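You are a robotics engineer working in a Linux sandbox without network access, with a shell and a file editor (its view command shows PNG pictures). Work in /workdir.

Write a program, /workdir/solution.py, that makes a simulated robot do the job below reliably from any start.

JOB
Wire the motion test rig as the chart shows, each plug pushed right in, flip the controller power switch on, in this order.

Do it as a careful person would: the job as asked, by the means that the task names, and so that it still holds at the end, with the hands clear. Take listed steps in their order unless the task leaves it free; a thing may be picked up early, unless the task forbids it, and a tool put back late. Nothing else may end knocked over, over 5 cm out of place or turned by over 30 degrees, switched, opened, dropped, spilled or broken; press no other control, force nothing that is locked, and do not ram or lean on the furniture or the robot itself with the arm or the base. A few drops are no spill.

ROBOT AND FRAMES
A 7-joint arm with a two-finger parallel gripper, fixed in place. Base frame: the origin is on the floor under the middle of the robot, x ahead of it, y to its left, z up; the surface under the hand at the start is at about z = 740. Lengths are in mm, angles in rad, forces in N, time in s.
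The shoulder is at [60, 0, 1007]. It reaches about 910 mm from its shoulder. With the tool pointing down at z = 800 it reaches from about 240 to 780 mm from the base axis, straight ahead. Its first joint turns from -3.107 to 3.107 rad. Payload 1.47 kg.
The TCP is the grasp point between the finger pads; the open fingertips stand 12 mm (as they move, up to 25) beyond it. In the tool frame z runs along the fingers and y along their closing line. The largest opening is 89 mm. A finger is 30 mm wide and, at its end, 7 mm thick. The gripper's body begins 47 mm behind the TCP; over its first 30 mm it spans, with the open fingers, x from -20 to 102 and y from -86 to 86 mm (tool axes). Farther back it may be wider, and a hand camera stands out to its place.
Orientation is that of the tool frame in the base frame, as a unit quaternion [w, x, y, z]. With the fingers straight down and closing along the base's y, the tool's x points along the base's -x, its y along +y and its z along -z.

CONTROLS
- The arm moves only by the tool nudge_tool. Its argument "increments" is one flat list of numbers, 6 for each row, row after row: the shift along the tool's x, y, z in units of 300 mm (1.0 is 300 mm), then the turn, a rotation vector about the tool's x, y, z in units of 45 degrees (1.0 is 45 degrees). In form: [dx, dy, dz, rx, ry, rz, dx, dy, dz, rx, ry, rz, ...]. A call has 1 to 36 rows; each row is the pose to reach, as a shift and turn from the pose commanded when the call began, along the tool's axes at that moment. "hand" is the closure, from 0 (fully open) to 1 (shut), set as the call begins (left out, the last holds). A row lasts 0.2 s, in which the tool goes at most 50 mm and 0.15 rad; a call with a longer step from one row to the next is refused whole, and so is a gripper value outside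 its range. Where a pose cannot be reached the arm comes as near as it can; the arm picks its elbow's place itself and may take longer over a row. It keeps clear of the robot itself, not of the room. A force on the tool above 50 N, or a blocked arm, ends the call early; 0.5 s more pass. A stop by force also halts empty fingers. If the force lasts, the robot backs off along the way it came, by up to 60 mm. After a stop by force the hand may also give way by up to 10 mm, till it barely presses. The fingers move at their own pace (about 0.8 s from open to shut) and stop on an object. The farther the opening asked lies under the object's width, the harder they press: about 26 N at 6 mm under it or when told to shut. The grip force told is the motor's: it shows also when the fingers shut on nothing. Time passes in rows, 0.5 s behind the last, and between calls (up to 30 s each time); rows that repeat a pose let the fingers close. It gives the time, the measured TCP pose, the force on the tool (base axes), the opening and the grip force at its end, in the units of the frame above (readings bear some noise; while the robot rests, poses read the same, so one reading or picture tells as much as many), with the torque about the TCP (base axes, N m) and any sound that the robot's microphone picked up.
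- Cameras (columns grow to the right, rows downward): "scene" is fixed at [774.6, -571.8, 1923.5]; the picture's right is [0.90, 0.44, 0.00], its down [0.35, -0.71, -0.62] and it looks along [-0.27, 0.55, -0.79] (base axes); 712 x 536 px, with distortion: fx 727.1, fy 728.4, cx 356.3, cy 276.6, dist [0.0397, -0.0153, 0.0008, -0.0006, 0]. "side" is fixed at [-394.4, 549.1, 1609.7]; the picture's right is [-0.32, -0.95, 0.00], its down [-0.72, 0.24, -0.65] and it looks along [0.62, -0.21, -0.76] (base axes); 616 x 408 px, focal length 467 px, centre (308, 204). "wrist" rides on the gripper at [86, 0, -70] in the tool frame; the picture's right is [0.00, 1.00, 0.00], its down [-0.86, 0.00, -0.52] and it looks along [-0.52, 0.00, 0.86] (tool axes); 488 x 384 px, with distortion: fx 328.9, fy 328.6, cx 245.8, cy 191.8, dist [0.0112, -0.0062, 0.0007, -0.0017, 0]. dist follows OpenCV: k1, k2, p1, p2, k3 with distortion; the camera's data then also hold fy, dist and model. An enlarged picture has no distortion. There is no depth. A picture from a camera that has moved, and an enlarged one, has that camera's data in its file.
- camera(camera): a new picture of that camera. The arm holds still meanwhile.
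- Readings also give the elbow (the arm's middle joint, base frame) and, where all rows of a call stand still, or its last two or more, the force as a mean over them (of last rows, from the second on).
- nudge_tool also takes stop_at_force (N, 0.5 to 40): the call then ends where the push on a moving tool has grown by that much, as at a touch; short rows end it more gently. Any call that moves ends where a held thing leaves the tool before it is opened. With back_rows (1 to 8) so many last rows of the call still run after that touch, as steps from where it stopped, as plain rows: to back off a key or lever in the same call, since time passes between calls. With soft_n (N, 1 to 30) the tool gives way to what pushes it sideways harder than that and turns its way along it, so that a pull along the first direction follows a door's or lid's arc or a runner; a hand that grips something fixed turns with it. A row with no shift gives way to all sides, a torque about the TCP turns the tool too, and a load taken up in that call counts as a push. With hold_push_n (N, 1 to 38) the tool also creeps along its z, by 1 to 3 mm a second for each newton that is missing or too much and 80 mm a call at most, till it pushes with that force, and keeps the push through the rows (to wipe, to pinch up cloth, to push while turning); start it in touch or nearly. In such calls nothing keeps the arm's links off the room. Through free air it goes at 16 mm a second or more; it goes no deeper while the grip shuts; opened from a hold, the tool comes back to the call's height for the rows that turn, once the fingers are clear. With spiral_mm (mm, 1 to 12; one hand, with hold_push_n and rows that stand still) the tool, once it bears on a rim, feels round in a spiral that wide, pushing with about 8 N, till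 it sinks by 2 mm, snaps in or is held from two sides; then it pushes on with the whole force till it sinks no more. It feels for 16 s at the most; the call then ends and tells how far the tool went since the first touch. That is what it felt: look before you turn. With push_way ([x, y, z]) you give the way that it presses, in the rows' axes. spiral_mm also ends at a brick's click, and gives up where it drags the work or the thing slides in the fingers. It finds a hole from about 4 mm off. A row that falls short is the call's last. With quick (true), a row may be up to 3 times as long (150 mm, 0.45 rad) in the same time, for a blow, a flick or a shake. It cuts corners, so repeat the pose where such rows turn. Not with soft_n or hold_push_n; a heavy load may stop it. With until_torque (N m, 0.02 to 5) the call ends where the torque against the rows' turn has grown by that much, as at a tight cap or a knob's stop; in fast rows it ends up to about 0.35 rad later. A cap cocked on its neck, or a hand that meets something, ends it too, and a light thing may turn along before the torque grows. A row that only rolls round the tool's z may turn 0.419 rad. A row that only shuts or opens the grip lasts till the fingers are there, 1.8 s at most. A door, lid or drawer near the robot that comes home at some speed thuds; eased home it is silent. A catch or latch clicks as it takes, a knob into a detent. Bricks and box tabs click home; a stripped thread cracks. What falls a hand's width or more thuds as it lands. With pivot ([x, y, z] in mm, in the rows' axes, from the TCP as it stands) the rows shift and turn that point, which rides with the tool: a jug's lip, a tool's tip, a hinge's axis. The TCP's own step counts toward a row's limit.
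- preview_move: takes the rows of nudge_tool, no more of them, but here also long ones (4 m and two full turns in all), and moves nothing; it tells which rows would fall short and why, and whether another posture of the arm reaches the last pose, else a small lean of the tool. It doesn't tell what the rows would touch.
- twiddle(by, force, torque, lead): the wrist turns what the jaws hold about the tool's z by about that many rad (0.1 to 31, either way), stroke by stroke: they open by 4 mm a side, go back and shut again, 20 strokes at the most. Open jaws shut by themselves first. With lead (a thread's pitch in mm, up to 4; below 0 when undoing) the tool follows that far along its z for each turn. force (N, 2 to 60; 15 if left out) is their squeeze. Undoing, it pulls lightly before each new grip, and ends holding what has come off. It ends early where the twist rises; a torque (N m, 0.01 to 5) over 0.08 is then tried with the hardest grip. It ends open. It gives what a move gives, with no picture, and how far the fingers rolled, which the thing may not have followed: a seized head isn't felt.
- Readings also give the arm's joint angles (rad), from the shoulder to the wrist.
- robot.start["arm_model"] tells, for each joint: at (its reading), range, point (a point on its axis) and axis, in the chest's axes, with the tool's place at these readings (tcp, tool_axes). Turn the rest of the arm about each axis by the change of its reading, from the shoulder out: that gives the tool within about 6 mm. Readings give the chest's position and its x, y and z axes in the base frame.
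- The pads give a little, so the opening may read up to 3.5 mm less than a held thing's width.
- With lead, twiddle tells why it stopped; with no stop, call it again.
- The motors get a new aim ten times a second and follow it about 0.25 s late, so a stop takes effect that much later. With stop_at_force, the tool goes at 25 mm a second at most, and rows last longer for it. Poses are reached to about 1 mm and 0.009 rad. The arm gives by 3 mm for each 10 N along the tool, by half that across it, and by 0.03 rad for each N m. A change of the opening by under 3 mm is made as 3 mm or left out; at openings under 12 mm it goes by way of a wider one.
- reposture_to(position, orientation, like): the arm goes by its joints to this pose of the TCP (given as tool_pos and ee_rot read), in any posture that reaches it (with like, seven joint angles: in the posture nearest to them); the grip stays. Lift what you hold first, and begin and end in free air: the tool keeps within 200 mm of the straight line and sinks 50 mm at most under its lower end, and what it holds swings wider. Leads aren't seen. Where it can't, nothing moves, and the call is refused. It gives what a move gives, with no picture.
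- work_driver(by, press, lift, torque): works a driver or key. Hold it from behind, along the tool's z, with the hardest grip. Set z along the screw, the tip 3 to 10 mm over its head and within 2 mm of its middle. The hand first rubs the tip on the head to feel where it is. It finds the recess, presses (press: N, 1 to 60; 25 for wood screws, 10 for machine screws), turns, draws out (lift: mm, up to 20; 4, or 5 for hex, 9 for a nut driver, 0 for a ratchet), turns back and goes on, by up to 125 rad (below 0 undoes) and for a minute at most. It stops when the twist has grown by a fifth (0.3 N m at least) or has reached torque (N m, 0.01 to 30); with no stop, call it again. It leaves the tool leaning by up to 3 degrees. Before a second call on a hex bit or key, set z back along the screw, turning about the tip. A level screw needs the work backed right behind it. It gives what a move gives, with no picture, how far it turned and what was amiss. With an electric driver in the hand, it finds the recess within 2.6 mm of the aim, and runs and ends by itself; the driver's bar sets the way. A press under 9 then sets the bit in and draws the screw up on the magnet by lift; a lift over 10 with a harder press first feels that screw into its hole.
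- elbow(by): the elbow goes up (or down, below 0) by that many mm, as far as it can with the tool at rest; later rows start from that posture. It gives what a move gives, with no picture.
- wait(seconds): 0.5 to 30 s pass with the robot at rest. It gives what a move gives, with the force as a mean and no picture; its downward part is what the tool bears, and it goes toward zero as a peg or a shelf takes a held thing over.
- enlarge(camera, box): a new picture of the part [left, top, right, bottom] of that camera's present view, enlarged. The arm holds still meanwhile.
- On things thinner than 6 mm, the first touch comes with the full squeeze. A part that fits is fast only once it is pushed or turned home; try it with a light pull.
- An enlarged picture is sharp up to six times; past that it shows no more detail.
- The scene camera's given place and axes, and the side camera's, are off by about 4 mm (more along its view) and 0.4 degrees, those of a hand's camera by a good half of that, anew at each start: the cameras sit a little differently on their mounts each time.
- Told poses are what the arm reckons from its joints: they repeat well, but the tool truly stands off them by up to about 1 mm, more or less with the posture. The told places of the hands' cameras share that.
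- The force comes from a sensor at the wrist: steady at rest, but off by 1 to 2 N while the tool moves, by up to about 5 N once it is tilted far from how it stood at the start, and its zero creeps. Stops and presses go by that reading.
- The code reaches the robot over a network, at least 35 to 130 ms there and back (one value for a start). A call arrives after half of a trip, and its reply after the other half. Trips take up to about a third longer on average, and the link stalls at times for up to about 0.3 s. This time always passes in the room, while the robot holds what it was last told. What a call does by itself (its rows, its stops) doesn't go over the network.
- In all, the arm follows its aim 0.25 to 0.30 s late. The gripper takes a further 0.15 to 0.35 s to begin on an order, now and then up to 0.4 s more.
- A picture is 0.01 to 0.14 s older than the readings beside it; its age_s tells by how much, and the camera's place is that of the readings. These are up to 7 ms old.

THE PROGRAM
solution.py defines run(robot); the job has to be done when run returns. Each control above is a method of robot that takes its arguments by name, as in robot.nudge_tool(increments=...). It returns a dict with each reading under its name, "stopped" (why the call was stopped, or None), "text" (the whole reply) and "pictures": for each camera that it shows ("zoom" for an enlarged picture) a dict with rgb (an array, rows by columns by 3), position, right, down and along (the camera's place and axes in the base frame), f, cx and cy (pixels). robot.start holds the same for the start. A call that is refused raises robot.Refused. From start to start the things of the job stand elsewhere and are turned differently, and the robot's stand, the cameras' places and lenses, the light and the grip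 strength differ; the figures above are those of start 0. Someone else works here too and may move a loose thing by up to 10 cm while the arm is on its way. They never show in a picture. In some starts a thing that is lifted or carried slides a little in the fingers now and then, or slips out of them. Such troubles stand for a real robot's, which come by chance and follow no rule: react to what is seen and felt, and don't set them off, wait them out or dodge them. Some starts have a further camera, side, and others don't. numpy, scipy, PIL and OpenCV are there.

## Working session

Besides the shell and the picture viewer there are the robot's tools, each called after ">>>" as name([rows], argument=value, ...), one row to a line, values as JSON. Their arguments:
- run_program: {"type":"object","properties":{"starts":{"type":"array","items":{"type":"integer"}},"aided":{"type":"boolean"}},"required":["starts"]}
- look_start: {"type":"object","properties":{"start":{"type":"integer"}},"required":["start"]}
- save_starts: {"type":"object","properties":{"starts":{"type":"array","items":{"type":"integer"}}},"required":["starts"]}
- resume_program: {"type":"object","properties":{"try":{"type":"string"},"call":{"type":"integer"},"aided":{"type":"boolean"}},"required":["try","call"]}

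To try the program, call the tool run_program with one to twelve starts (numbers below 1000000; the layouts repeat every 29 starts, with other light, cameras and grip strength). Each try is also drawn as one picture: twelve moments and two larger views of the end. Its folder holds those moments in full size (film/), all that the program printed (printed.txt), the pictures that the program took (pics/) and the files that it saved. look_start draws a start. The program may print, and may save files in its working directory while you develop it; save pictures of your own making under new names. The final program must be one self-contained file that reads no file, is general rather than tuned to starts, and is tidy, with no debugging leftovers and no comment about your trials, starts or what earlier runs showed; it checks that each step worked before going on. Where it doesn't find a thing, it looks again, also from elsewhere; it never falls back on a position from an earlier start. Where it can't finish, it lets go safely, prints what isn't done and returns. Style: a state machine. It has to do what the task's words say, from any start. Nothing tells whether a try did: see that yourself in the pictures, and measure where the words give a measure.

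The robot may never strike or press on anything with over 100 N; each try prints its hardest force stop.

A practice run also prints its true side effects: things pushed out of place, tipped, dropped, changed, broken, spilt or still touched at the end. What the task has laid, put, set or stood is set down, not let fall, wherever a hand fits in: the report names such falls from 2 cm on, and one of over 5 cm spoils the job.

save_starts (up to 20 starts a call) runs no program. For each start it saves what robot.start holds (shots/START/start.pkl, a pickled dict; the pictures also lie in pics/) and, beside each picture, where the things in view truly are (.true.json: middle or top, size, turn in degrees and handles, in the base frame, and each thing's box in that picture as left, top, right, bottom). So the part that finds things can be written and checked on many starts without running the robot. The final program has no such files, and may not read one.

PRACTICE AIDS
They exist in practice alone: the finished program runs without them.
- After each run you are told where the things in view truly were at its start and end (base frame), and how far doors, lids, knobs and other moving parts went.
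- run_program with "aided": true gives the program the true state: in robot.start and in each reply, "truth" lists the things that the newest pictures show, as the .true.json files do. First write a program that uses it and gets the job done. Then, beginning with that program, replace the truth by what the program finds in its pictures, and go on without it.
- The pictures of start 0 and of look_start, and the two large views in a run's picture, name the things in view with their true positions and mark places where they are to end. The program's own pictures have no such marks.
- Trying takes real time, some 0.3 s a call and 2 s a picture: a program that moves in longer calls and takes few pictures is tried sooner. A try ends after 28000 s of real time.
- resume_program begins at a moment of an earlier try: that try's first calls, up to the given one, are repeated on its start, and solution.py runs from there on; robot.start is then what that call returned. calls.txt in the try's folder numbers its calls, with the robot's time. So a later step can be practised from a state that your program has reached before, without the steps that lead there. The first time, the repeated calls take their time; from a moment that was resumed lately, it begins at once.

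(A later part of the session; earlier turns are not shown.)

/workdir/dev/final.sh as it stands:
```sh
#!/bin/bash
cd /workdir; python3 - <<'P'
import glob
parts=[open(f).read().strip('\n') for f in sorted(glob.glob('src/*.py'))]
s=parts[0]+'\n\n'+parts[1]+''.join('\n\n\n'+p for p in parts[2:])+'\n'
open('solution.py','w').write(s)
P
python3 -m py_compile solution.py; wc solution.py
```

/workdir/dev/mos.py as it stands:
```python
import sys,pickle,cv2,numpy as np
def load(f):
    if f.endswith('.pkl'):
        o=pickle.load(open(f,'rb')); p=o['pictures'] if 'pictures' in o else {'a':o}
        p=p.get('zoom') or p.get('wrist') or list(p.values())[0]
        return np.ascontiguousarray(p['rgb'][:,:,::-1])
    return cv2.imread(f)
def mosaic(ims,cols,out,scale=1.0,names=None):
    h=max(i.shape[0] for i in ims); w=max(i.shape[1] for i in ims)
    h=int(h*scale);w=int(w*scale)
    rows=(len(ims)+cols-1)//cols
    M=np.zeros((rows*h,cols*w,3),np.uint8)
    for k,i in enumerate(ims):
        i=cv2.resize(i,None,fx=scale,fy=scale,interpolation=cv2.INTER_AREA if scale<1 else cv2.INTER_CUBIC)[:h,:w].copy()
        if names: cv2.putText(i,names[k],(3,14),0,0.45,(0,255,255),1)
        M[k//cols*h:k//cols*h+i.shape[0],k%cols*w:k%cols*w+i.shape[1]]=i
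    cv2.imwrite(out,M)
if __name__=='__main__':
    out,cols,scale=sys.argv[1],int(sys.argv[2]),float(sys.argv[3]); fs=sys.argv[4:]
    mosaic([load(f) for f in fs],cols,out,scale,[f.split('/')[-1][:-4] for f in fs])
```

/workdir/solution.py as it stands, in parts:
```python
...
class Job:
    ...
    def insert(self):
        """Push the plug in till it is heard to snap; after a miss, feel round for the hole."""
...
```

View /workdir/view/a.png

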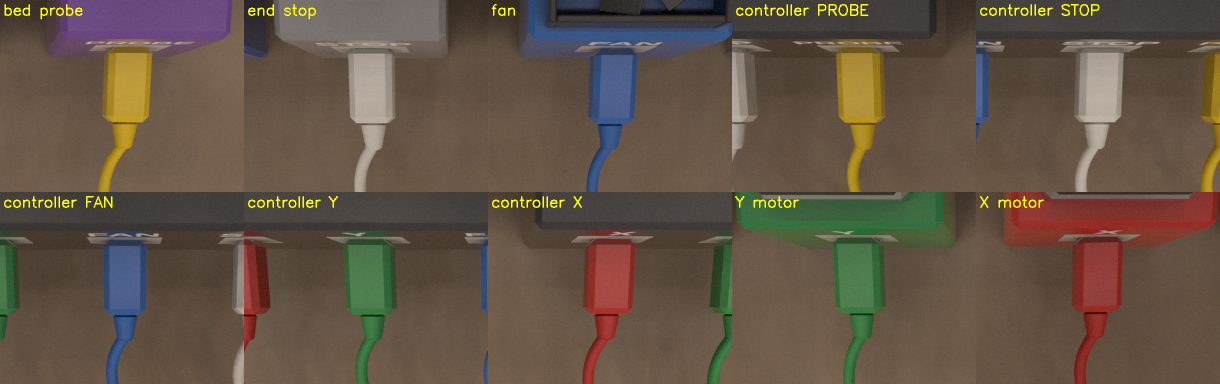

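View /workdir/runs/063_start631/film.png

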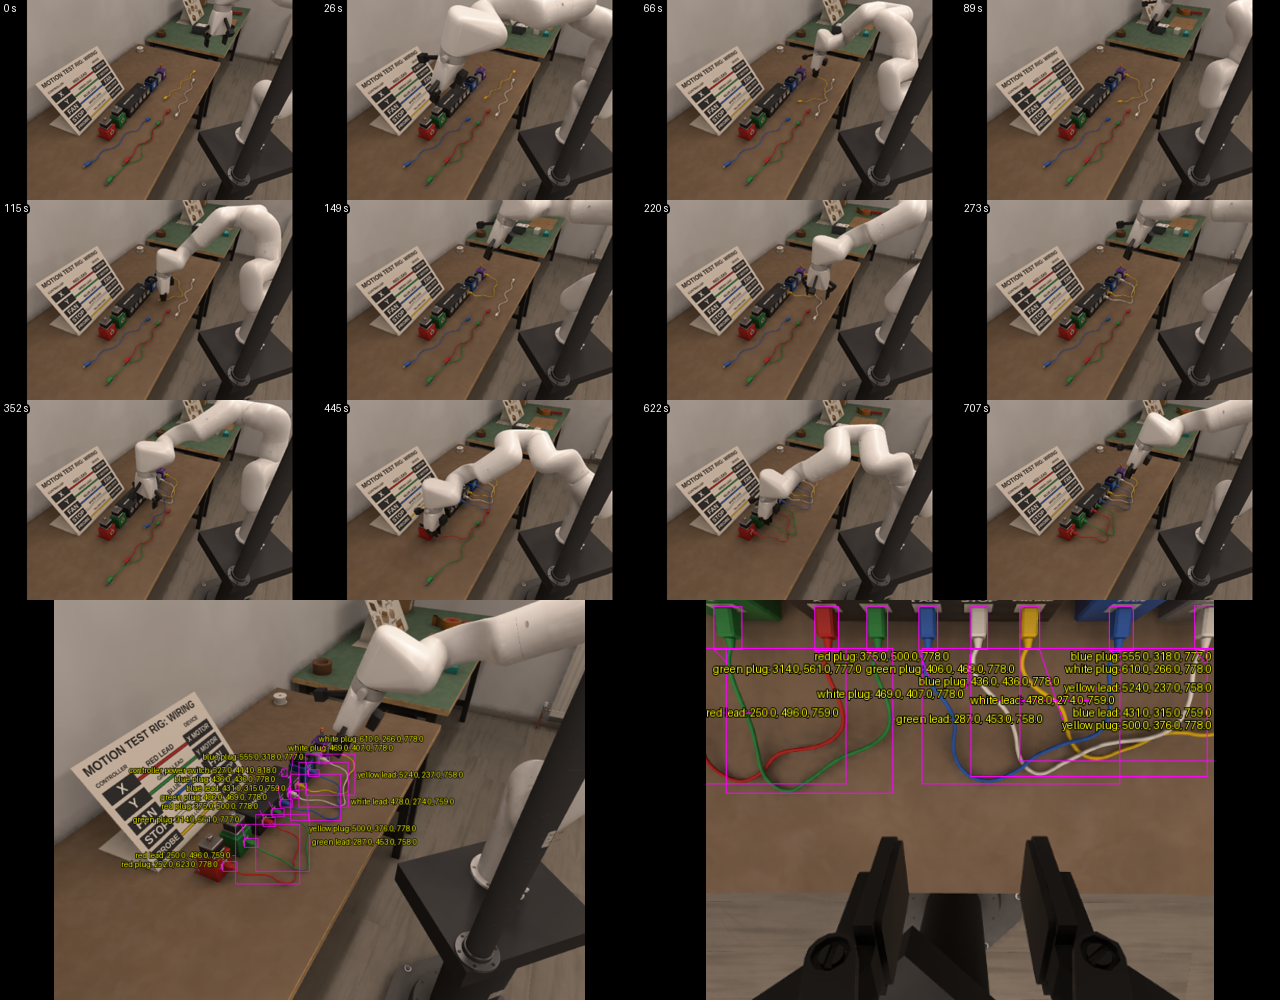

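```bash
cd /workdir && dev/final.sh && grep -c "_Spy\|pickle\|open(" solution.py; diff old/solution_059.py solution.py; ls runs | grep -c "start\(696\|698\|700\|704\|705\|707\|709\|715\|717\|719\|721\|724\)$"
```

```text
 1802 10583 88312 solution.py
0
1535c1535,1536
<         if self.plug.colour in SQUARE_TIPPED and self.arm.opening < PLUG_HEIGHT + 0.55:
---
>         held_flat = PLUG_HEIGHT + 0.55 <= self.arm.opening < PLUG_WIDTH[self.plug.colour] + 3
>         if self.plug.colour in SQUARE_TIPPED and not held_flat:
1567,1568d1567
<         if abs(self.hold.roll) > 0.4:
<             return self.turn_over
1636c1635
<         if abs(arm.axes[2, 1]) > 0.3:    # a rolled hand first draws back from under the plug
---
>         if abs(arm.axes[2, 1]) > 0.3:    # a rolled hand would carry the plug up on its lower finger
1637a1637
>             arm.move(arm.position, tool_axes(heading_of(arm.axes)), swing=0.1, stop_at_force=7)
0
```

>>> run_program(starts=[696,698,700,704,705,707,709,715,717,719,721,724])

```text
start 696: the program ran to its end; ended at 717 s after 407 calls; force stops 0; side effects: none; picture: runs/064_start696/film.png
truly, at the start (base frame, mm): red lead middle [228.0, 438.0, 743.0]; red plug middle [83.0, 552.0, 747.0], turned 52.0 degrees; red plug middle [374.0, 323.0, 747.0], turned -128.0 degrees; green lead middle [88.0, 407.0, 743.0]; green plug middle [-26.0, 553.0, 747.0], turned 38.0 degrees; green plug middle [202.0, 261.0, 747.0], turned -142.0 degrees; blue lead middle [204.0, 584.0, 743.0]; blue plug middle [102.0, 736.0, 747.0], turned 34.0 degrees; blue plug middle [305.0, 431.0, 747.0], turned -146.0 degrees; white lead middle [520.0, 54.0, 743.0]; white plug middle [389.0, 185.0, 747.0], turned 46.0 degrees; white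 plug middle [656.0, -72.0, 747.0], turned -134.0 degrees; yellow lead middle [454.0, 227.0, 743.0]; yellow plug middle [365.0, 389.0, 747.0], turned 29.0 degrees; yellow plug middle [544.0, 64.0, 747.0], turned -151.0 degrees; controller power switch middle [483.0, 370.0, 818.0], turned to -0.0 degrees (shut 0.0, open 50.0)
truly, at the end (base frame, mm): red lead middle [214.0, 462.0, 759.0]; red plug middle [217.0, 588.0, 778.0], turned -45.0 degrees; red plug middle [340.0, 465.0, 778.0], turned -45.0 degrees; green lead middle [255.0, 416.0, 759.0]; green plug middle [279.0, 525.0, 778.0], turned -45.0 degrees; green plug middle [371.0, 434.0, 778.0], turned -45.0 degrees; blue lead middle [392.0, 282.0, 758.0]; blue plug middle [401.0, 401.0, 778.0], turned -45.0 degrees; blue plug middle [520.0, 282.0, 778.0], turned -45.0 degrees; white lead middle [443.0, 239.0, 760.0]; white plug middle [434.0, 372.0, 778.0], turned -45.0 degrees; white plug middle [574.0, 231.0, 778.0], turned -45.0 degrees; yellow lead middle [489.0, 202.0, 758.0]; yellow plug middle [465.0, 340.0, 778.0], turned -45.0 degrees; yellow plug middle [624.0, 181.0, 778.0], turned -45.0 degrees; controller power switch middle [491.0, 378.0, 818.0], turned to 50.0 degrees (shut 0.0, open 50.0)
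truly, parts that move: controller power switch turns from 0 (shut) to 50 (open) degrees: -0 at the start, -0 to 50 on the way, 50 at the end
yellow plug is in controller PROBE
blue plug is in fan
red plug is in X motor
red plug is in controller X
white plug is in end stop
white plug is in controller STOP
yellow plug is in bed probe
blue plug is in controller FAN
green plug is in Y motor
green plug is in controller Y
the controller is switched on

start 698: the program ran to its end; ended at 788 s after 447 calls; force stops 0; side effects: none; picture: runs/064_start698/film.png
truly, at the start (base frame, mm): red lead middle [255.0, 421.0, 743.0]; red plug middle [91.0, 507.0, 747.0], turned 63.0 degrees; red plug middle [418.0, 334.0, 747.0], turned -118.0 degrees; green lead middle [165.0, 436.0, 743.0]; green plug middle [50.0, 581.0, 747.0], turned 38.0 degrees; green plug middle [280.0, 291.0, 747.0], turned -142.0 degrees; blue lead middle [319.0, 538.0, 743.0]; blue plug middle [211.0, 684.0, 747.0], turned 38.0 degrees; blue plug middle [437.0, 396.0, 747.0], turned -142.0 degrees; white lead middle [484.0, 309.0, 743.0]; white plug middle [342.0, 427.0, 747.0], turned 50.0 degrees; white plug middle [626.0, 191.0, 747.0], turned -131.0 degrees; yellow lead middle [564.0, 162.0, 743.0]; yellow plug middle [495.0, 331.0, 747.0], turned 17.0 degrees; yellow plug middle [648.0, -2.0, 747.0], turned -156.0 degrees; controller power switch middle [518.0, 405.0, 818.0], turned to -0.0 degrees (shut 0.0, open 50.0)
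truly, at the end (base frame, mm): red lead middle [250.0, 498.0, 758.0]; red plug middle [252.0, 623.0, 778.0], turned -46.0 degrees; red plug middle [375.0, 500.0, 778.0], turned -45.0 degrees; green lead middle [290.0, 451.0, 759.0]; green plug middle [314.0, 561.0, 778.0], turned -46.0 degrees; green plug middle [406.0, 469.0, 778.0], turned -45.0 degrees; blue lead middle [415.0, 335.0, 757.0]; blue plug middle [437.0, 436.0, 777.0], turned -42.0 degrees; blue plug middle [555.0, 317.0, 778.0], turned -45.0 degrees; white lead middle [473.0, 327.0, 763.0]; white plug middle [469.0, 407.0, 778.0], turned -45.0 degrees; white plug middle [610.0, 266.0, 778.0], turned -45.0 degrees; yellow lead middle [524.0, 237.0, 758.0]; yellow plug middle [500.0, 376.0, 778.0], turned -45.0 degrees; yellow plug middle [659.0, 217.0, 778.0], turned -45.0 degrees; controller power switch middle [527.0, 414.0, 818.0], turned to 50.0 degrees (shut 0.0, open 50.0)
truly, parts that move: controller power switch turns from 0 (shut) to 50 (open) degrees: -0 at the start, -0 to 50 on the way, 50 at the end
blue plug is in fan
blue plug is in controller FAN
white plug is in controller STOP
white plug is in end stop
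red plug is in X motor
green plug is in Y motor
yellow plug is in controller PROBE
yellow plug is in bed probe
green plug is in controller Y
red plug is in controller X
the controller is switched on

start 700: the program ran to its end; ended at 959 s after 518 calls; force stops 0; side effects: none; picture: runs/064_start700/film.png
truly, at the start (base frame, mm): red lead middle [36.0, 542.0, 746.0]; red plug middle [-101.0, 667.0, 747.0], turned 51.0 degrees; red plug middle [186.0, 434.0, 747.0], turned -129.0 degrees; green lead middle [106.0, 491.0, 747.0]; green plug middle [-52.0, 587.0, 747.0], turned 59.0 degrees; green plug middle [266.0, 397.0, 747.0], turned -121.0 degrees; blue lead middle [118.0, 408.0, 743.0]; blue plug middle [7.0, 555.0, 747.0], turned 37.0 degrees; blue plug middle [228.0, 262.0, 747.0], turned -143.0 degrees; white lead middle [530.0, 142.0, 744.0]; white plug middle [370.0, 233.0, 747.0], turned 68.0 degrees; white plug middle [672.0, 23.0, 747.0], turned -136.0 degrees; yellow lead middle [451.0, 260.0, 743.0]; yellow plug middle [352.0, 415.0, 747.0], turned 36.0 degrees; yellow plug middle [551.0, 104.0, 747.0], turned -141.0 degrees; controller power switch middle [448.0, 405.0, 818.0], turned to -0.0 degrees (shut 0.0, open 50.0)
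truly, at the end (base frame, mm): red lead middle [175.0, 498.0, 761.0]; red plug middle [182.0, 623.0, 778.0], turned -44.0 degrees; red plug middle [305.0, 500.0, 778.0], turned -45.0 degrees; green lead middle [217.0, 457.0, 758.0]; green plug middle [244.0, 561.0, 777.0], turned 135.0 degrees; green plug middle [336.0, 469.0, 778.0], turned 135.0 degrees; blue lead middle [347.0, 335.0, 760.0]; blue plug middle [365.0, 437.0, 778.0], turned -46.0 degrees; blue plug middle [484.0, 318.0, 778.0], turned -45.0 degrees; white lead middle [408.0, 274.0, 759.0]; white plug middle [398.0, 407.0, 778.0], turned -45.0 degrees; white plug middle [539.0, 266.0, 778.0], turned -45.0 degrees; yellow lead middle [453.0, 238.0, 758.0]; yellow plug middle [429.0, 376.0, 778.0], turned -45.0 degrees; yellow plug middle [588.0, 217.0, 778.0], turned -45.0 degrees; controller power switch middle [456.0, 414.0, 818.0], turned to 50.0 degrees (shut 0.0, open 50.0)
truly, parts that move: controller power switch turns from 0 (shut) to 50 (open) degrees: -0 at the start, -0 to 50 on the way, 50 at the end
white plug is in end stop
yellow plug is in controller PROBE
white plug is in controller STOP
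yellow plug is in bed probe
blue plug is in fan
blue plug is in controller FAN
green plug is in controller Y
green plug is in Y motor
red plug is in X motor
red plug is in controller X
the controller is switched on

start 704: the program ran to its end; ended at 806 s after 451 calls; force stops 0; side effects: none; picture: runs/064_start704/film.png
truly, at the start (base frame, mm): red lead middle [97.0, 408.0, 743.0]; red plug middle [-53.0, 516.0, 747.0], turned 54.0 degrees; red plug middle [247.0, 300.0, 747.0], turned -126.0 degrees; green lead middle [107.0, 554.0, 743.0]; green plug middle [12.0, 713.0, 747.0], turned 31.0 degrees; green plug middle [202.0, 395.0, 747.0], turned -149.0 degrees; blue lead middle [230.0, 466.0, 744.0]; blue plug middle [69.0, 555.0, 747.0], turned 61.0 degrees; blue plug middle [390.0, 377.0, 747.0], turned -119.0 degrees; white lead middle [462.0, 96.0, 743.0]; white plug middle [318.0, 212.0, 747.0], turned 51.0 degrees; white plug middle [607.0, -20.0, 747.0], turned -129.0 degrees; yellow lead middle [364.0, 291.0, 743.0]; yellow plug middle [260.0, 445.0, 747.0], turned 34.0 degrees; yellow plug middle [469.0, 138.0, 747.0], turned -146.0 degrees; controller power switch middle [448.0, 405.0, 818.0], turned to -0.0 degrees (shut 0.0, open 50.0)
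truly, at the end (base frame, mm): red lead middle [178.0, 497.0, 761.0]; red plug middle [182.0, 623.0, 778.0], turned -45.0 degrees; red plug middle [304.0, 500.0, 778.0], turned -45.0 degrees; green lead middle [219.0, 451.0, 758.0]; green plug middle [244.0, 561.0, 778.0], turned -45.0 degrees; green plug middle [336.0, 469.0, 778.0], turned -45.0 degrees; blue lead middle [356.0, 318.0, 757.0]; blue plug middle [366.0, 436.0, 777.0], turned -45.0 degrees; blue plug middle [484.0, 317.0, 777.0], turned -45.0 degrees; white lead middle [408.0, 275.0, 759.0]; white plug middle [398.0, 407.0, 778.0], turned -45.0 degrees; white plug middle [539.0, 266.0, 778.0], turned -45.0 degrees; yellow lead middle [451.0, 237.0, 760.0]; yellow plug middle [429.0, 376.0, 778.0], turned -45.0 degrees; yellow plug middle [588.0, 217.0, 778.0], turned -45.0 degrees; controller power switch middle [456.0, 413.0, 818.0], turned to 50.0 degrees (shut 0.0, open 50.0)
truly, parts that move: controller power switch turns from 0 (shut) to 50 (open) degrees: -0 at the start, -0 to 50 on the way, 50 at the end
blue plug is in fan
blue plug is in controller FAN
green plug is in controller Y
green plug is in Y motor
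red plug is in controller X
red plug is in X motor
yellow plug is in bed probe
white plug is in end stop
white plug is in controller STOP
yellow plug is in controller PROBE
the controller is switched on

start 705: the program ran to its end; ended at 661 s after 368 calls; force stops 0; side effects: none; picture: runs/064_start705/film.png
truly, at the start (base frame, mm): red lead middle [353.0, 356.0, 743.0]; red plug middle [351.0, 541.0, 747.0], turned 1.0 degrees; red plug middle [354.0, 171.0, 747.0], turned -179.0 degrees; green lead middle [514.0, 269.0, 750.0]; green plug middle [509.0, 455.0, 747.0], turned 1.0 degrees; green plug middle [516.0, 85.0, 747.0], turned -179.0 degrees; blue lead middle [564.0, 404.0, 743.0]; blue plug middle [641.0, 569.0, 747.0], turned -18.0 degrees; blue plug middle [528.0, 221.0, 747.0], turned 162.0 degrees; white lead middle [454.0, -25.0, 743.0]; white plug middle [509.0, 152.0, 747.0], turned -17.0 degrees; white plug middle [399.0, -202.0, 747.0], turned 163.0 degrees; yellow lead middle [559.0, -166.0, 743.0]; yellow plug middle [529.0, 17.0, 747.0], turned 9.0 degrees; yellow plug middle [589.0, -349.0, 747.0], turned -171.0 degrees; controller power switch middle [603.0, 70.0, 818.0], turned to -0.0 degrees (shut 0.0, open 50.0)
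truly, at the end (base frame, mm): red lead middle [478.0, 325.0, 760.0]; red plug middle [569.0, 412.0, 778.0], turned -90.0 degrees; red plug middle [569.0, 238.0, 778.0], turned -90.0 degrees; green lead middle [473.0, 263.0, 764.0]; green plug middle [569.0, 324.0, 777.0], turned -90.0 degrees; green plug middle [569.0, 194.0, 778.0], turned -90.0 degrees; blue lead middle [474.0, 86.0, 758.0]; blue plug middle [567.0, 150.0, 777.0], turned -90.0 degrees; blue plug middle [567.0, -18.0, 778.0], turned -90.0 degrees; white lead middle [482.0, 6.0, 759.0]; white plug middle [569.0, 106.0, 778.0], turned -90.0 degrees; white plug middle [569.0, -93.0, 778.0], turned -90.0 degrees; yellow lead middle [489.0, -53.0, 758.0]; yellow plug middle [569.0, 62.0, 778.0], turned -90.0 degrees; yellow plug middle [569.0, -163.0, 778.0], turned -90.0 degrees; controller power switch middle [615.0, 70.0, 818.0], turned to 50.0 degrees (shut 0.0, open 50.0)
truly, parts that move: controller power switch turns from 0 (shut) to 50 (open) degrees: -0 at the start, -0 to 50 on the way, 50 at the end
green plug is in controller Y
white plug is in end stop
white plug is in controller STOP
yellow plug is in controller PROBE
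yellow plug is in bed probe
blue plug is in fan
blue plug is in controller FAN
green plug is in Y motor
red plug is in X motor
red plug is in controller X
the controller is switched on

start 707: the program ran to its end; ended at 770 s after 436 calls; force stops 0; side effects: none; picture: runs/064_start707/film.png
truly, at the start (base frame, mm): red lead middle [398.0, 295.0, 743.0]; red plug middle [368.0, 477.0, 747.0], turned 9.0 degrees; red plug middle [429.0, 112.0, 747.0], turned -170.0 degrees; green lead middle [440.0, 360.0, 743.0]; green plug middle [446.0, 545.0, 747.0], turned -2.0 degrees; green plug middle [434.0, 175.0, 747.0], turned 178.0 degrees; blue lead middle [543.0, 263.0, 743.0]; blue plug middle [535.0, 446.0, 747.0], turned 3.0 degrees; blue plug middle [552.0, 80.0, 747.0], turned -177.0 degrees; white lead middle [484.0, -45.0, 744.0]; white plug middle [482.0, 141.0, 747.0], turned 3.0 degrees; white plug middle [504.0, -229.0, 747.0], turned -177.0 degrees; yellow lead middle [471.0, -147.0, 743.0]; yellow plug middle [498.0, 36.0, 747.0], turned -8.0 degrees; yellow plug middle [444.0, -331.0, 747.0], turned 172.0 degrees; controller power switch middle [603.0, 70.0, 818.0], turned to -0.0 degrees (shut 0.0, open 50.0)
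truly, at the end (base frame, mm): red lead middle [477.0, 331.0, 760.0]; red plug middle [569.0, 412.0, 778.0], turned -90.0 degrees; red plug middle [569.0, 238.0, 778.0], turned -90.0 degrees; green lead middle [474.0, 264.0, 758.0]; green plug middle [569.0, 324.0, 778.0], turned -90.0 degrees; green plug middle [569.0, 194.0, 778.0], turned -90.0 degrees; blue lead middle [477.0, 67.0, 757.0]; blue plug middle [567.0, 149.0, 778.0], turned -89.0 degrees; blue plug middle [567.0, -18.0, 778.0], turned -90.0 degrees; white lead middle [480.0, 6.0, 767.0]; white plug middle [569.0, 106.0, 778.0], turned -90.0 degrees; white plug middle [569.0, -93.0, 778.0], turned -90.0 degrees; yellow lead middle [490.0, -55.0, 758.0]; yellow plug middle [569.0, 62.0, 778.0], turned -90.0 degrees; yellow plug middle [569.0, -163.0, 778.0], turned -90.0 degrees; controller power switch middle [615.0, 70.0, 818.0], turned to 50.0 degrees (shut 0.0, open 50.0)
truly, parts that move: controller power switch turns from 0 (shut) to 50 (open) degrees: -0 at the start, -0 to 50 on the way, 50 at the end
blue plug is in fan
blue plug is in controller FAN
white plug is in end stop
white plug is in controller STOP
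yellow plug is in controller PROBE
yellow plug is in bed probe
green plug is in controller Y
green plug is in Y motor
red plug is in X motor
red plug is in controller X
the controller is switched on

start 709: the program ran to its end; ended at 678 s after 379 calls; force stops 0; side effects: none; picture: runs/064_start709/film.png
truly, at the start (base frame, mm): red lead middle [150.0, 417.0, 743.0]; red plug middle [13.0, 542.0, 747.0], turned 48.0 degrees; red plug middle [286.0, 292.0, 747.0], turned -133.0 degrees; green lead middle [254.0, 505.0, 744.0]; green plug middle [94.0, 598.0, 747.0], turned 60.0 degrees; green plug middle [415.0, 413.0, 747.0], turned -120.0 degrees; blue lead middle [252.0, 589.0, 743.0]; blue plug middle [170.0, 753.0, 747.0], turned 27.0 degrees; blue plug middle [338.0, 428.0, 748.0], turned -150.0 degrees; white lead middle [560.0, 215.0, 744.0]; white plug middle [431.0, 344.0, 747.0], turned 44.0 degrees; white plug middle [684.0, 80.0, 747.0], turned -139.0 degrees; yellow lead middle [609.0, 170.0, 744.0]; yellow plug middle [462.0, 282.0, 747.0], turned 50.0 degrees; yellow plug middle [761.0, 65.0, 747.0], turned -123.0 degrees; controller power switch middle [554.0, 370.0, 818.0], turned to -0.0 degrees (shut 0.0, open 50.0)
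truly, at the end (base frame, mm): red lead middle [284.0, 462.0, 761.0]; red plug middle [287.0, 588.0, 778.0], turned -45.0 degrees; red plug middle [411.0, 465.0, 778.0], turned -45.0 degrees; green lead middle [324.0, 417.0, 760.0]; green plug middle [350.0, 526.0, 778.0], turned -45.0 degrees; green plug middle [442.0, 433.0, 778.0], turned -45.0 degrees; blue lead middle [464.0, 281.0, 759.0]; blue plug middle [472.0, 401.0, 778.0], turned -45.0 degrees; blue plug middle [590.0, 282.0, 778.0], turned -45.0 degrees; white lead middle [516.0, 239.0, 758.0]; white plug middle [504.0, 372.0, 778.0], turned -45.0 degrees; white plug middle [645.0, 231.0, 778.0], turned -45.0 degrees; yellow lead middle [564.0, 201.0, 761.0]; yellow plug middle [536.0, 340.0, 778.0], turned -45.0 degrees; yellow plug middle [695.0, 181.0, 778.0], turned -45.0 degrees; controller power switch middle [562.0, 378.0, 818.0], turned to 50.0 degrees (shut 0.0, open 50.0)
truly, parts that move: controller power switch turns from 0 (shut) to 50 (open) degrees: -0 at the start, -0 to 50 on the way, 50 at the end
yellow plug is in bed probe
yellow plug is in controller PROBE
white plug is in end stop
white plug is in controller STOP
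blue plug is in fan
blue plug is in controller FAN
green plug is in Y motor
green plug is in controller Y
red plug is in X motor
red plug is in controller X
the controller is switched on

start 715: the program ran to its end; ended at 856 s after 480 calls; force stops 0; side effects: none; picture: runs/064_start715/film.png
truly, at the start (base frame, mm): red lead middle [56.0, 438.0, 743.0]; red plug middle [-74.0, 570.0, 747.0], turned 45.0 degrees; red plug middle [186.0, 307.0, 747.0], turned -135.0 degrees; green lead middle [233.0, 477.0, 744.0]; green plug middle [131.0, 631.0, 747.0], turned 34.0 degrees; green plug middle [335.0, 323.0, 747.0], turned -146.0 degrees; blue lead middle [152.0, 544.0, 744.0]; blue plug middle [2.0, 650.0, 747.0], turned 55.0 degrees; blue plug middle [301.0, 438.0, 747.0], turned -126.0 degrees; white lead middle [397.0, 119.0, 743.0]; white plug middle [260.0, 243.0, 747.0], turned 48.0 degrees; white plug middle [534.0, -6.0, 747.0], turned -132.0 degrees; yellow lead middle [517.0, 213.0, 743.0]; yellow plug middle [378.0, 335.0, 747.0], turned 49.0 degrees; yellow plug middle [657.0, 91.0, 747.0], turned -131.0 degrees; controller power switch middle [483.0, 370.0, 818.0], turned to -0.0 degrees (shut 0.0, open 50.0)
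truly, at the end (base frame, mm): red lead middle [214.0, 462.0, 759.0]; red plug middle [217.0, 588.0, 778.0], turned -45.0 degrees; red plug middle [340.0, 465.0, 778.0], turned -45.0 degrees; green lead middle [297.0, 406.0, 761.0]; green plug middle [279.0, 525.0, 778.0], turned 135.0 degrees; green plug middle [371.0, 434.0, 778.0], turned -45.0 degrees; blue lead middle [385.0, 299.0, 757.0]; blue plug middle [401.0, 401.0, 778.0], turned -46.0 degrees; blue plug middle [520.0, 282.0, 778.0], turned -46.0 degrees; white lead middle [443.0, 239.0, 759.0]; white plug middle [434.0, 372.0, 778.0], turned -45.0 degrees; white plug middle [574.0, 231.0, 778.0], turned -45.0 degrees; yellow lead middle [489.0, 203.0, 757.0]; yellow plug middle [465.0, 340.0, 778.0], turned -45.0 degrees; yellow plug middle [624.0, 181.0, 778.0], turned -45.0 degrees; controller power switch middle [491.0, 378.0, 818.0], turned to 50.0 degrees (shut 0.0, open 50.0)
truly, parts that move: controller power switch turns from 0 (shut) to 50 (open) degrees: -0 at the start, -0 to 50 on the way, 50 at the end
yellow plug is in controller PROBE
blue plug is in fan
blue plug is in controller FAN
green plug is in Y motor
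red plug is in X motor
red plug is in controller X
white plug is in end stop
white plug is in controller STOP
green plug is in controller Y
yellow plug is in bed probe
the controller is switched on

start 717: the program ran to its end; ended at 925 s after 507 calls; force stops 0; side effects: none; picture: runs/064_start717/film.png
truly, at the start (base frame, mm): red lead middle [421.0, 407.0, 744.0]; red plug middle [481.0, 581.0, 747.0], turned -17.0 degrees; red plug middle [375.0, 230.0, 747.0], turned 170.0 degrees; green lead middle [439.0, 373.0, 744.0]; green plug middle [432.0, 555.0, 747.0], turned -5.0 degrees; green plug middle [460.0, 190.0, 747.0], turned -176.0 degrees; blue lead middle [505.0, 294.0, 743.0]; blue plug middle [481.0, 475.0, 747.0], turned 8.0 degrees; blue plug middle [530.0, 112.0, 747.0], turned -172.0 degrees; white lead middle [425.0, -164.0, 747.0]; white plug middle [379.0, 17.0, 747.0], turned 15.0 degrees; white plug middle [474.0, -342.0, 747.0], turned -165.0 degrees; yellow lead middle [446.0, -77.0, 743.0]; yellow plug middle [449.0, 108.0, 747.0], turned -1.0 degrees; yellow plug middle [444.0, -263.0, 747.0], turned 179.0 degrees; controller power switch middle [603.0, 70.0, 818.0], turned to -0.0 degrees (shut 0.0, open 50.0)
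truly, at the end (base frame, mm): red lead middle [478.0, 327.0, 758.0]; red plug middle [569.0, 412.0, 778.0], turned -90.0 degrees; red plug middle [569.0, 238.0, 778.0], turned -90.0 degrees; green lead middle [474.0, 268.0, 758.0]; green plug middle [569.0, 324.0, 778.0], turned -91.0 degrees; green plug middle [569.0, 194.0, 778.0], turned -89.0 degrees; blue lead middle [481.0, 80.0, 757.0]; blue plug middle [567.0, 150.0, 777.0], turned -90.0 degrees; blue plug middle [567.0, -18.0, 778.0], turned -91.0 degrees; white lead middle [483.0, 3.0, 760.0]; white plug middle [569.0, 106.0, 778.0], turned -90.0 degrees; white plug middle [569.0, -93.0, 778.0], turned -90.0 degrees; yellow lead middle [496.0, -45.0, 771.0]; yellow plug middle [569.0, 62.0, 778.0], turned -90.0 degrees; yellow plug middle [569.0, -163.0, 778.0], turned -90.0 degrees; controller power switch middle [615.0, 70.0, 818.0], turned to 50.0 degrees (shut 0.0, open 50.0)
truly, parts that move: controller power switch turns from 0 (shut) to 50 (open) degrees: -0 at the start, -0 to 50 on the way, 50 at the end
blue plug is in fan
blue plug is in controller FAN
green plug is in controller Y
green plug is in Y motor
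red plug is in controller X
red plug is in X motor
white plug is in end stop
white plug is in controller STOP
yellow plug is in controller PROBE
yellow plug is in bed probe
the controller is switched on

start 719: the program ran to its end; ended at 735 s after 400 calls; force stops 0; side effects: none; picture: runs/064_start719/film.png
truly, at the start (base frame, mm): red lead middle [259.0, 438.0, 744.0]; red plug middle [124.0, 561.0, 747.0], turned 47.0 degrees; red plug middle [392.0, 313.0, 747.0], turned -134.0 degrees; green lead middle [282.0, 415.0, 744.0]; green plug middle [177.0, 561.0, 747.0], turned 42.0 degrees; green plug middle [380.0, 261.0, 747.0], turned -144.0 degrees; blue lead middle [280.0, 573.0, 743.0]; blue plug middle [131.0, 679.0, 747.0], turned 55.0 degrees; blue plug middle [430.0, 467.0, 747.0], turned -125.0 degrees; white lead middle [663.0, 108.0, 744.0]; white plug middle [590.0, 277.0, 747.0], turned 28.0 degrees; white plug middle [755.0, -47.0, 747.0], turned -135.0 degrees; yellow lead middle [599.0, 200.0, 743.0]; yellow plug middle [468.0, 332.0, 747.0], turned 42.0 degrees; yellow plug middle [734.0, 71.0, 747.0], turned -139.0 degrees; controller power switch middle [589.0, 405.0, 818.0], turned to -0.0 degrees (shut 0.0, open 50.0)
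truly, at the end (base frame, mm): red lead middle [333.0, 513.0, 760.0]; red plug middle [323.0, 623.0, 778.0], turned 135.0 degrees; red plug middle [446.0, 500.0, 778.0], turned -44.0 degrees; green lead middle [376.0, 487.0, 760.0]; green plug middle [385.0, 561.0, 778.0], turned -45.0 degrees; green plug middle [477.0, 469.0, 778.0], turned -45.0 degrees; blue lead middle [502.0, 314.0, 760.0]; blue plug middle [507.0, 436.0, 778.0], turned -45.0 degrees; blue plug middle [626.0, 318.0, 778.0], turned -45.0 degrees; white lead middle [549.0, 274.0, 760.0]; white plug middle [540.0, 407.0, 778.0], turned -45.0 degrees; white plug middle [680.0, 266.0, 778.0], turned -45.0 degrees; yellow lead middle [595.0, 237.0, 758.0]; yellow plug middle [571.0, 376.0, 778.0], turned -45.0 degrees; yellow plug middle [730.0, 217.0, 778.0], turned -45.0 degrees; controller power switch middle [597.0, 413.0, 818.0], turned to 50.0 degrees (shut 0.0, open 50.0)
truly, parts that move: controller power switch turns from 0 (shut) to 50 (open) degrees: -0 at the start, -0 to 50 on the way, 50 at the end
yellow plug is in bed probe
yellow plug is in controller PROBE
white plug is in controller STOP
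white plug is in end stop
blue plug is in fan
blue plug is in controller FAN
green plug is in controller Y
green plug is in Y motor
red plug is in controller X
red plug is in X motor
the controller is switched on

start 721: the program ran to its end; ended at 693 s after 397 calls; force stops 0; side effects: none; picture: runs/064_start721/film.png
truly, at the start (base frame, mm): red lead middle [74.0, 452.0, 744.0]; red plug middle [-83.0, 549.0, 747.0], turned 58.0 degrees; red plug middle [232.0, 355.0, 747.0], turned -122.0 degrees; green lead middle [66.0, 489.0, 743.0]; green plug middle [-20.0, 653.0, 747.0], turned 28.0 degrees; green plug middle [152.0, 325.0, 747.0], turned -152.0 degrees; blue lead middle [134.0, 600.0, 743.0]; blue plug middle [19.0, 743.0, 747.0], turned 39.0 degrees; blue plug middle [248.0, 457.0, 747.0], turned -141.0 degrees; white lead middle [429.0, 282.0, 743.0]; white plug middle [296.0, 411.0, 747.0], turned 46.0 degrees; white plug middle [562.0, 153.0, 747.0], turned -134.0 degrees; yellow lead middle [470.0, 183.0, 743.0]; yellow plug middle [334.0, 308.0, 747.0], turned 47.0 degrees; yellow plug middle [607.0, 57.0, 747.0], turned -133.0 degrees; controller power switch middle [412.0, 441.0, 818.0], turned to -0.0 degrees (shut 0.0, open 50.0)
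truly, at the end (base frame, mm): red lead middle [144.0, 530.0, 760.0]; red plug middle [146.0, 658.0, 778.0], turned -45.0 degrees; red plug middle [269.0, 535.0, 778.0], turned -46.0 degrees; green lead middle [185.0, 493.0, 759.0]; green plug middle [208.0, 596.0, 778.0], turned -45.0 degrees; green plug middle [300.0, 504.0, 778.0], turned -44.0 degrees; blue lead middle [325.0, 350.0, 758.0]; blue plug middle [330.0, 472.0, 778.0], turned -45.0 degrees; blue plug middle [449.0, 353.0, 778.0], turned -45.0 degrees; white lead middle [378.0, 308.0, 758.0]; white plug middle [363.0, 442.0, 778.0], turned -45.0 degrees; white plug middle [504.0, 302.0, 778.0], turned -45.0 degrees; yellow lead middle [417.0, 272.0, 760.0]; yellow plug middle [394.0, 411.0, 778.0], turned -45.0 degrees; yellow plug middle [553.0, 252.0, 778.0], turned -45.0 degrees; controller power switch middle [420.0, 449.0, 818.0], turned to 50.0 degrees (shut 0.0, open 50.0)
truly, parts that move: controller power switch turns from 0 (shut) to 50 (open) degrees: -0 at the start, -0 to 50 on the way, 50 at the end
white plug is in end stop
yellow plug is in bed probe
yellow plug is in controller PROBE
white plug is in controller STOP
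blue plug is in fan
blue plug is in controller FAN
green plug is in controller Y
green plug is in Y motor
red plug is in controller X
red plug is in X motor
the controller is switched on

start 724: the program ran to its end; ended at 696 s after 390 calls; force stops 0; side effects: none; picture: runs/064_start724/film.png
truly, at the start (base frame, mm): red lead middle [32.0, 553.0, 743.0]; red plug middle [-66.0, 710.0, 747.0], turned 32.0 degrees; red plug middle [130.0, 396.0, 747.0], turned -148.0 degrees; green lead middle [61.0, 403.0, 743.0]; green plug middle [-69.0, 534.0, 747.0], turned 45.0 degrees; green plug middle [191.0, 271.0, 747.0], turned -135.0 degrees; blue lead middle [194.0, 587.0, 743.0]; blue plug middle [103.0, 748.0, 747.0], turned 35.0 degrees; blue plug middle [314.0, 448.0, 747.0], turned -145.0 degrees; white lead middle [447.0, 246.0, 743.0]; white plug middle [315.0, 377.0, 747.0], turned 45.0 degrees; white plug middle [579.0, 115.0, 747.0], turned -135.0 degrees; yellow lead middle [352.0, 292.0, 743.0]; yellow plug middle [232.0, 433.0, 747.0], turned 41.0 degrees; yellow plug middle [473.0, 151.0, 747.0], turned -140.0 degrees; controller power switch middle [412.0, 441.0, 818.0], turned to -0.0 degrees (shut 0.0, open 50.0)
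truly, at the end (base frame, mm): red lead middle [143.0, 533.0, 758.0]; red plug middle [146.0, 658.0, 778.0], turned -45.0 degrees; red plug middle [269.0, 535.0, 778.0], turned -45.0 degrees; green lead middle [184.0, 486.0, 758.0]; green plug middle [208.0, 596.0, 778.0], turned -45.0 degrees; green plug middle [300.0, 504.0, 778.0], turned -45.0 degrees; blue lead middle [321.0, 353.0, 759.0]; blue plug middle [330.0, 472.0, 778.0], turned -45.0 degrees; blue plug middle [449.0, 353.0, 778.0], turned -45.0 degrees; white lead middle [373.0, 310.0, 758.0]; white plug middle [363.0, 442.0, 778.0], turned -45.0 degrees; white plug middle [504.0, 302.0, 778.0], turned -45.0 degrees; yellow lead middle [416.0, 272.0, 762.0]; yellow plug middle [394.0, 411.0, 778.0], turned -45.0 degrees; yellow plug middle [553.0, 252.0, 778.0], turned -45.0 degrees; controller power switch middle [420.0, 449.0, 818.0], turned to 50.0 degrees (shut 0.0, open 50.0)
truly, parts that move: controller power switch turns from 0 (shut) to 50 (open) degrees: -0 at the start, -0 to 50 on the way, 50 at the end
blue plug is in fan
blue plug is in controller FAN
red plug is in controller X
red plug is in X motor
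white plug is in controller STOP
yellow plug is in controller PROBE
white plug is in end stop
yellow plug is in bed probe
green plug is in Y motor
green plug is in controller Y
the controller is switched on
```

```bash
cd /workdir && cmp solution.py runs/064_start698/solution.py && echo "same file"; grep -l "not done\|broke off" runs/064_*/printed.txt; ls runs/064_start698/pics | grep png | tail -12; python3 - <<'E'
import glob,cv2,sys
sys.path.insert(0,'dev')
from mos import mosaic
F=sorted(glob.glob('runs/064_start698/pics/*.png'))[-10:]
mosaic([cv2.imread(f) for f in F],5,'view/a.png',0.5)
E
```

```text
same file
443_zoom.png
457_zoom.png
469_zoom.png
470_zoom.png
473_zoom.png
474_zoom.png
476_zoom.png
477_zoom.png
478_zoom.png
480_zoom.png
481_zoom.png
484_zoom.png
```

View /workdir/view/a.png

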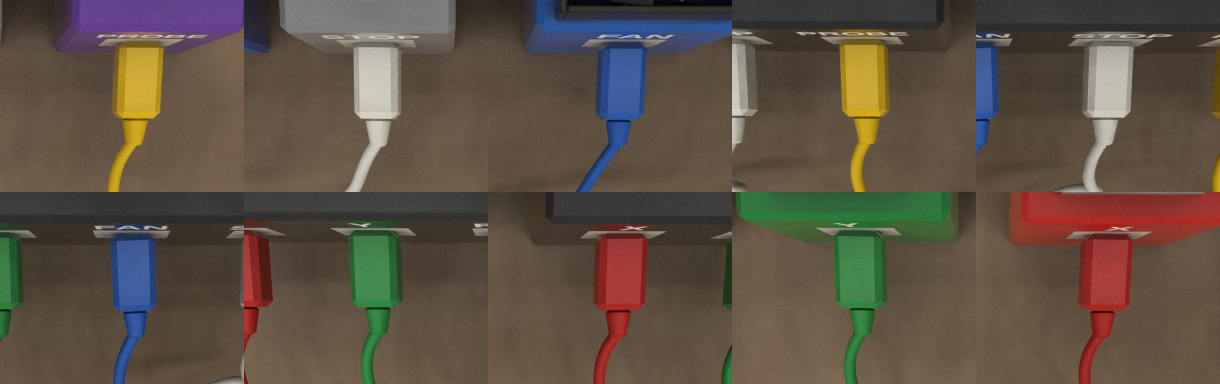

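```bash
cd /workdir && ls -l solution.py && wc -l solution.py && python3 -c "import ast;t=ast.parse(open('solution.py').read());print('parses; has run:',any(getattr(n,'name','')=='run' for n in t.body))" && (grep -nE "open\(|truth|pickle|imwrite|imread|np\.load|np\.save" solution.py || echo "no file or truth access")
```

```text
-rw-r--r-- 1 agent agent 88312 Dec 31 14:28 solution.py
1802 solution.py
parses; has run: True
no file or truth access
```

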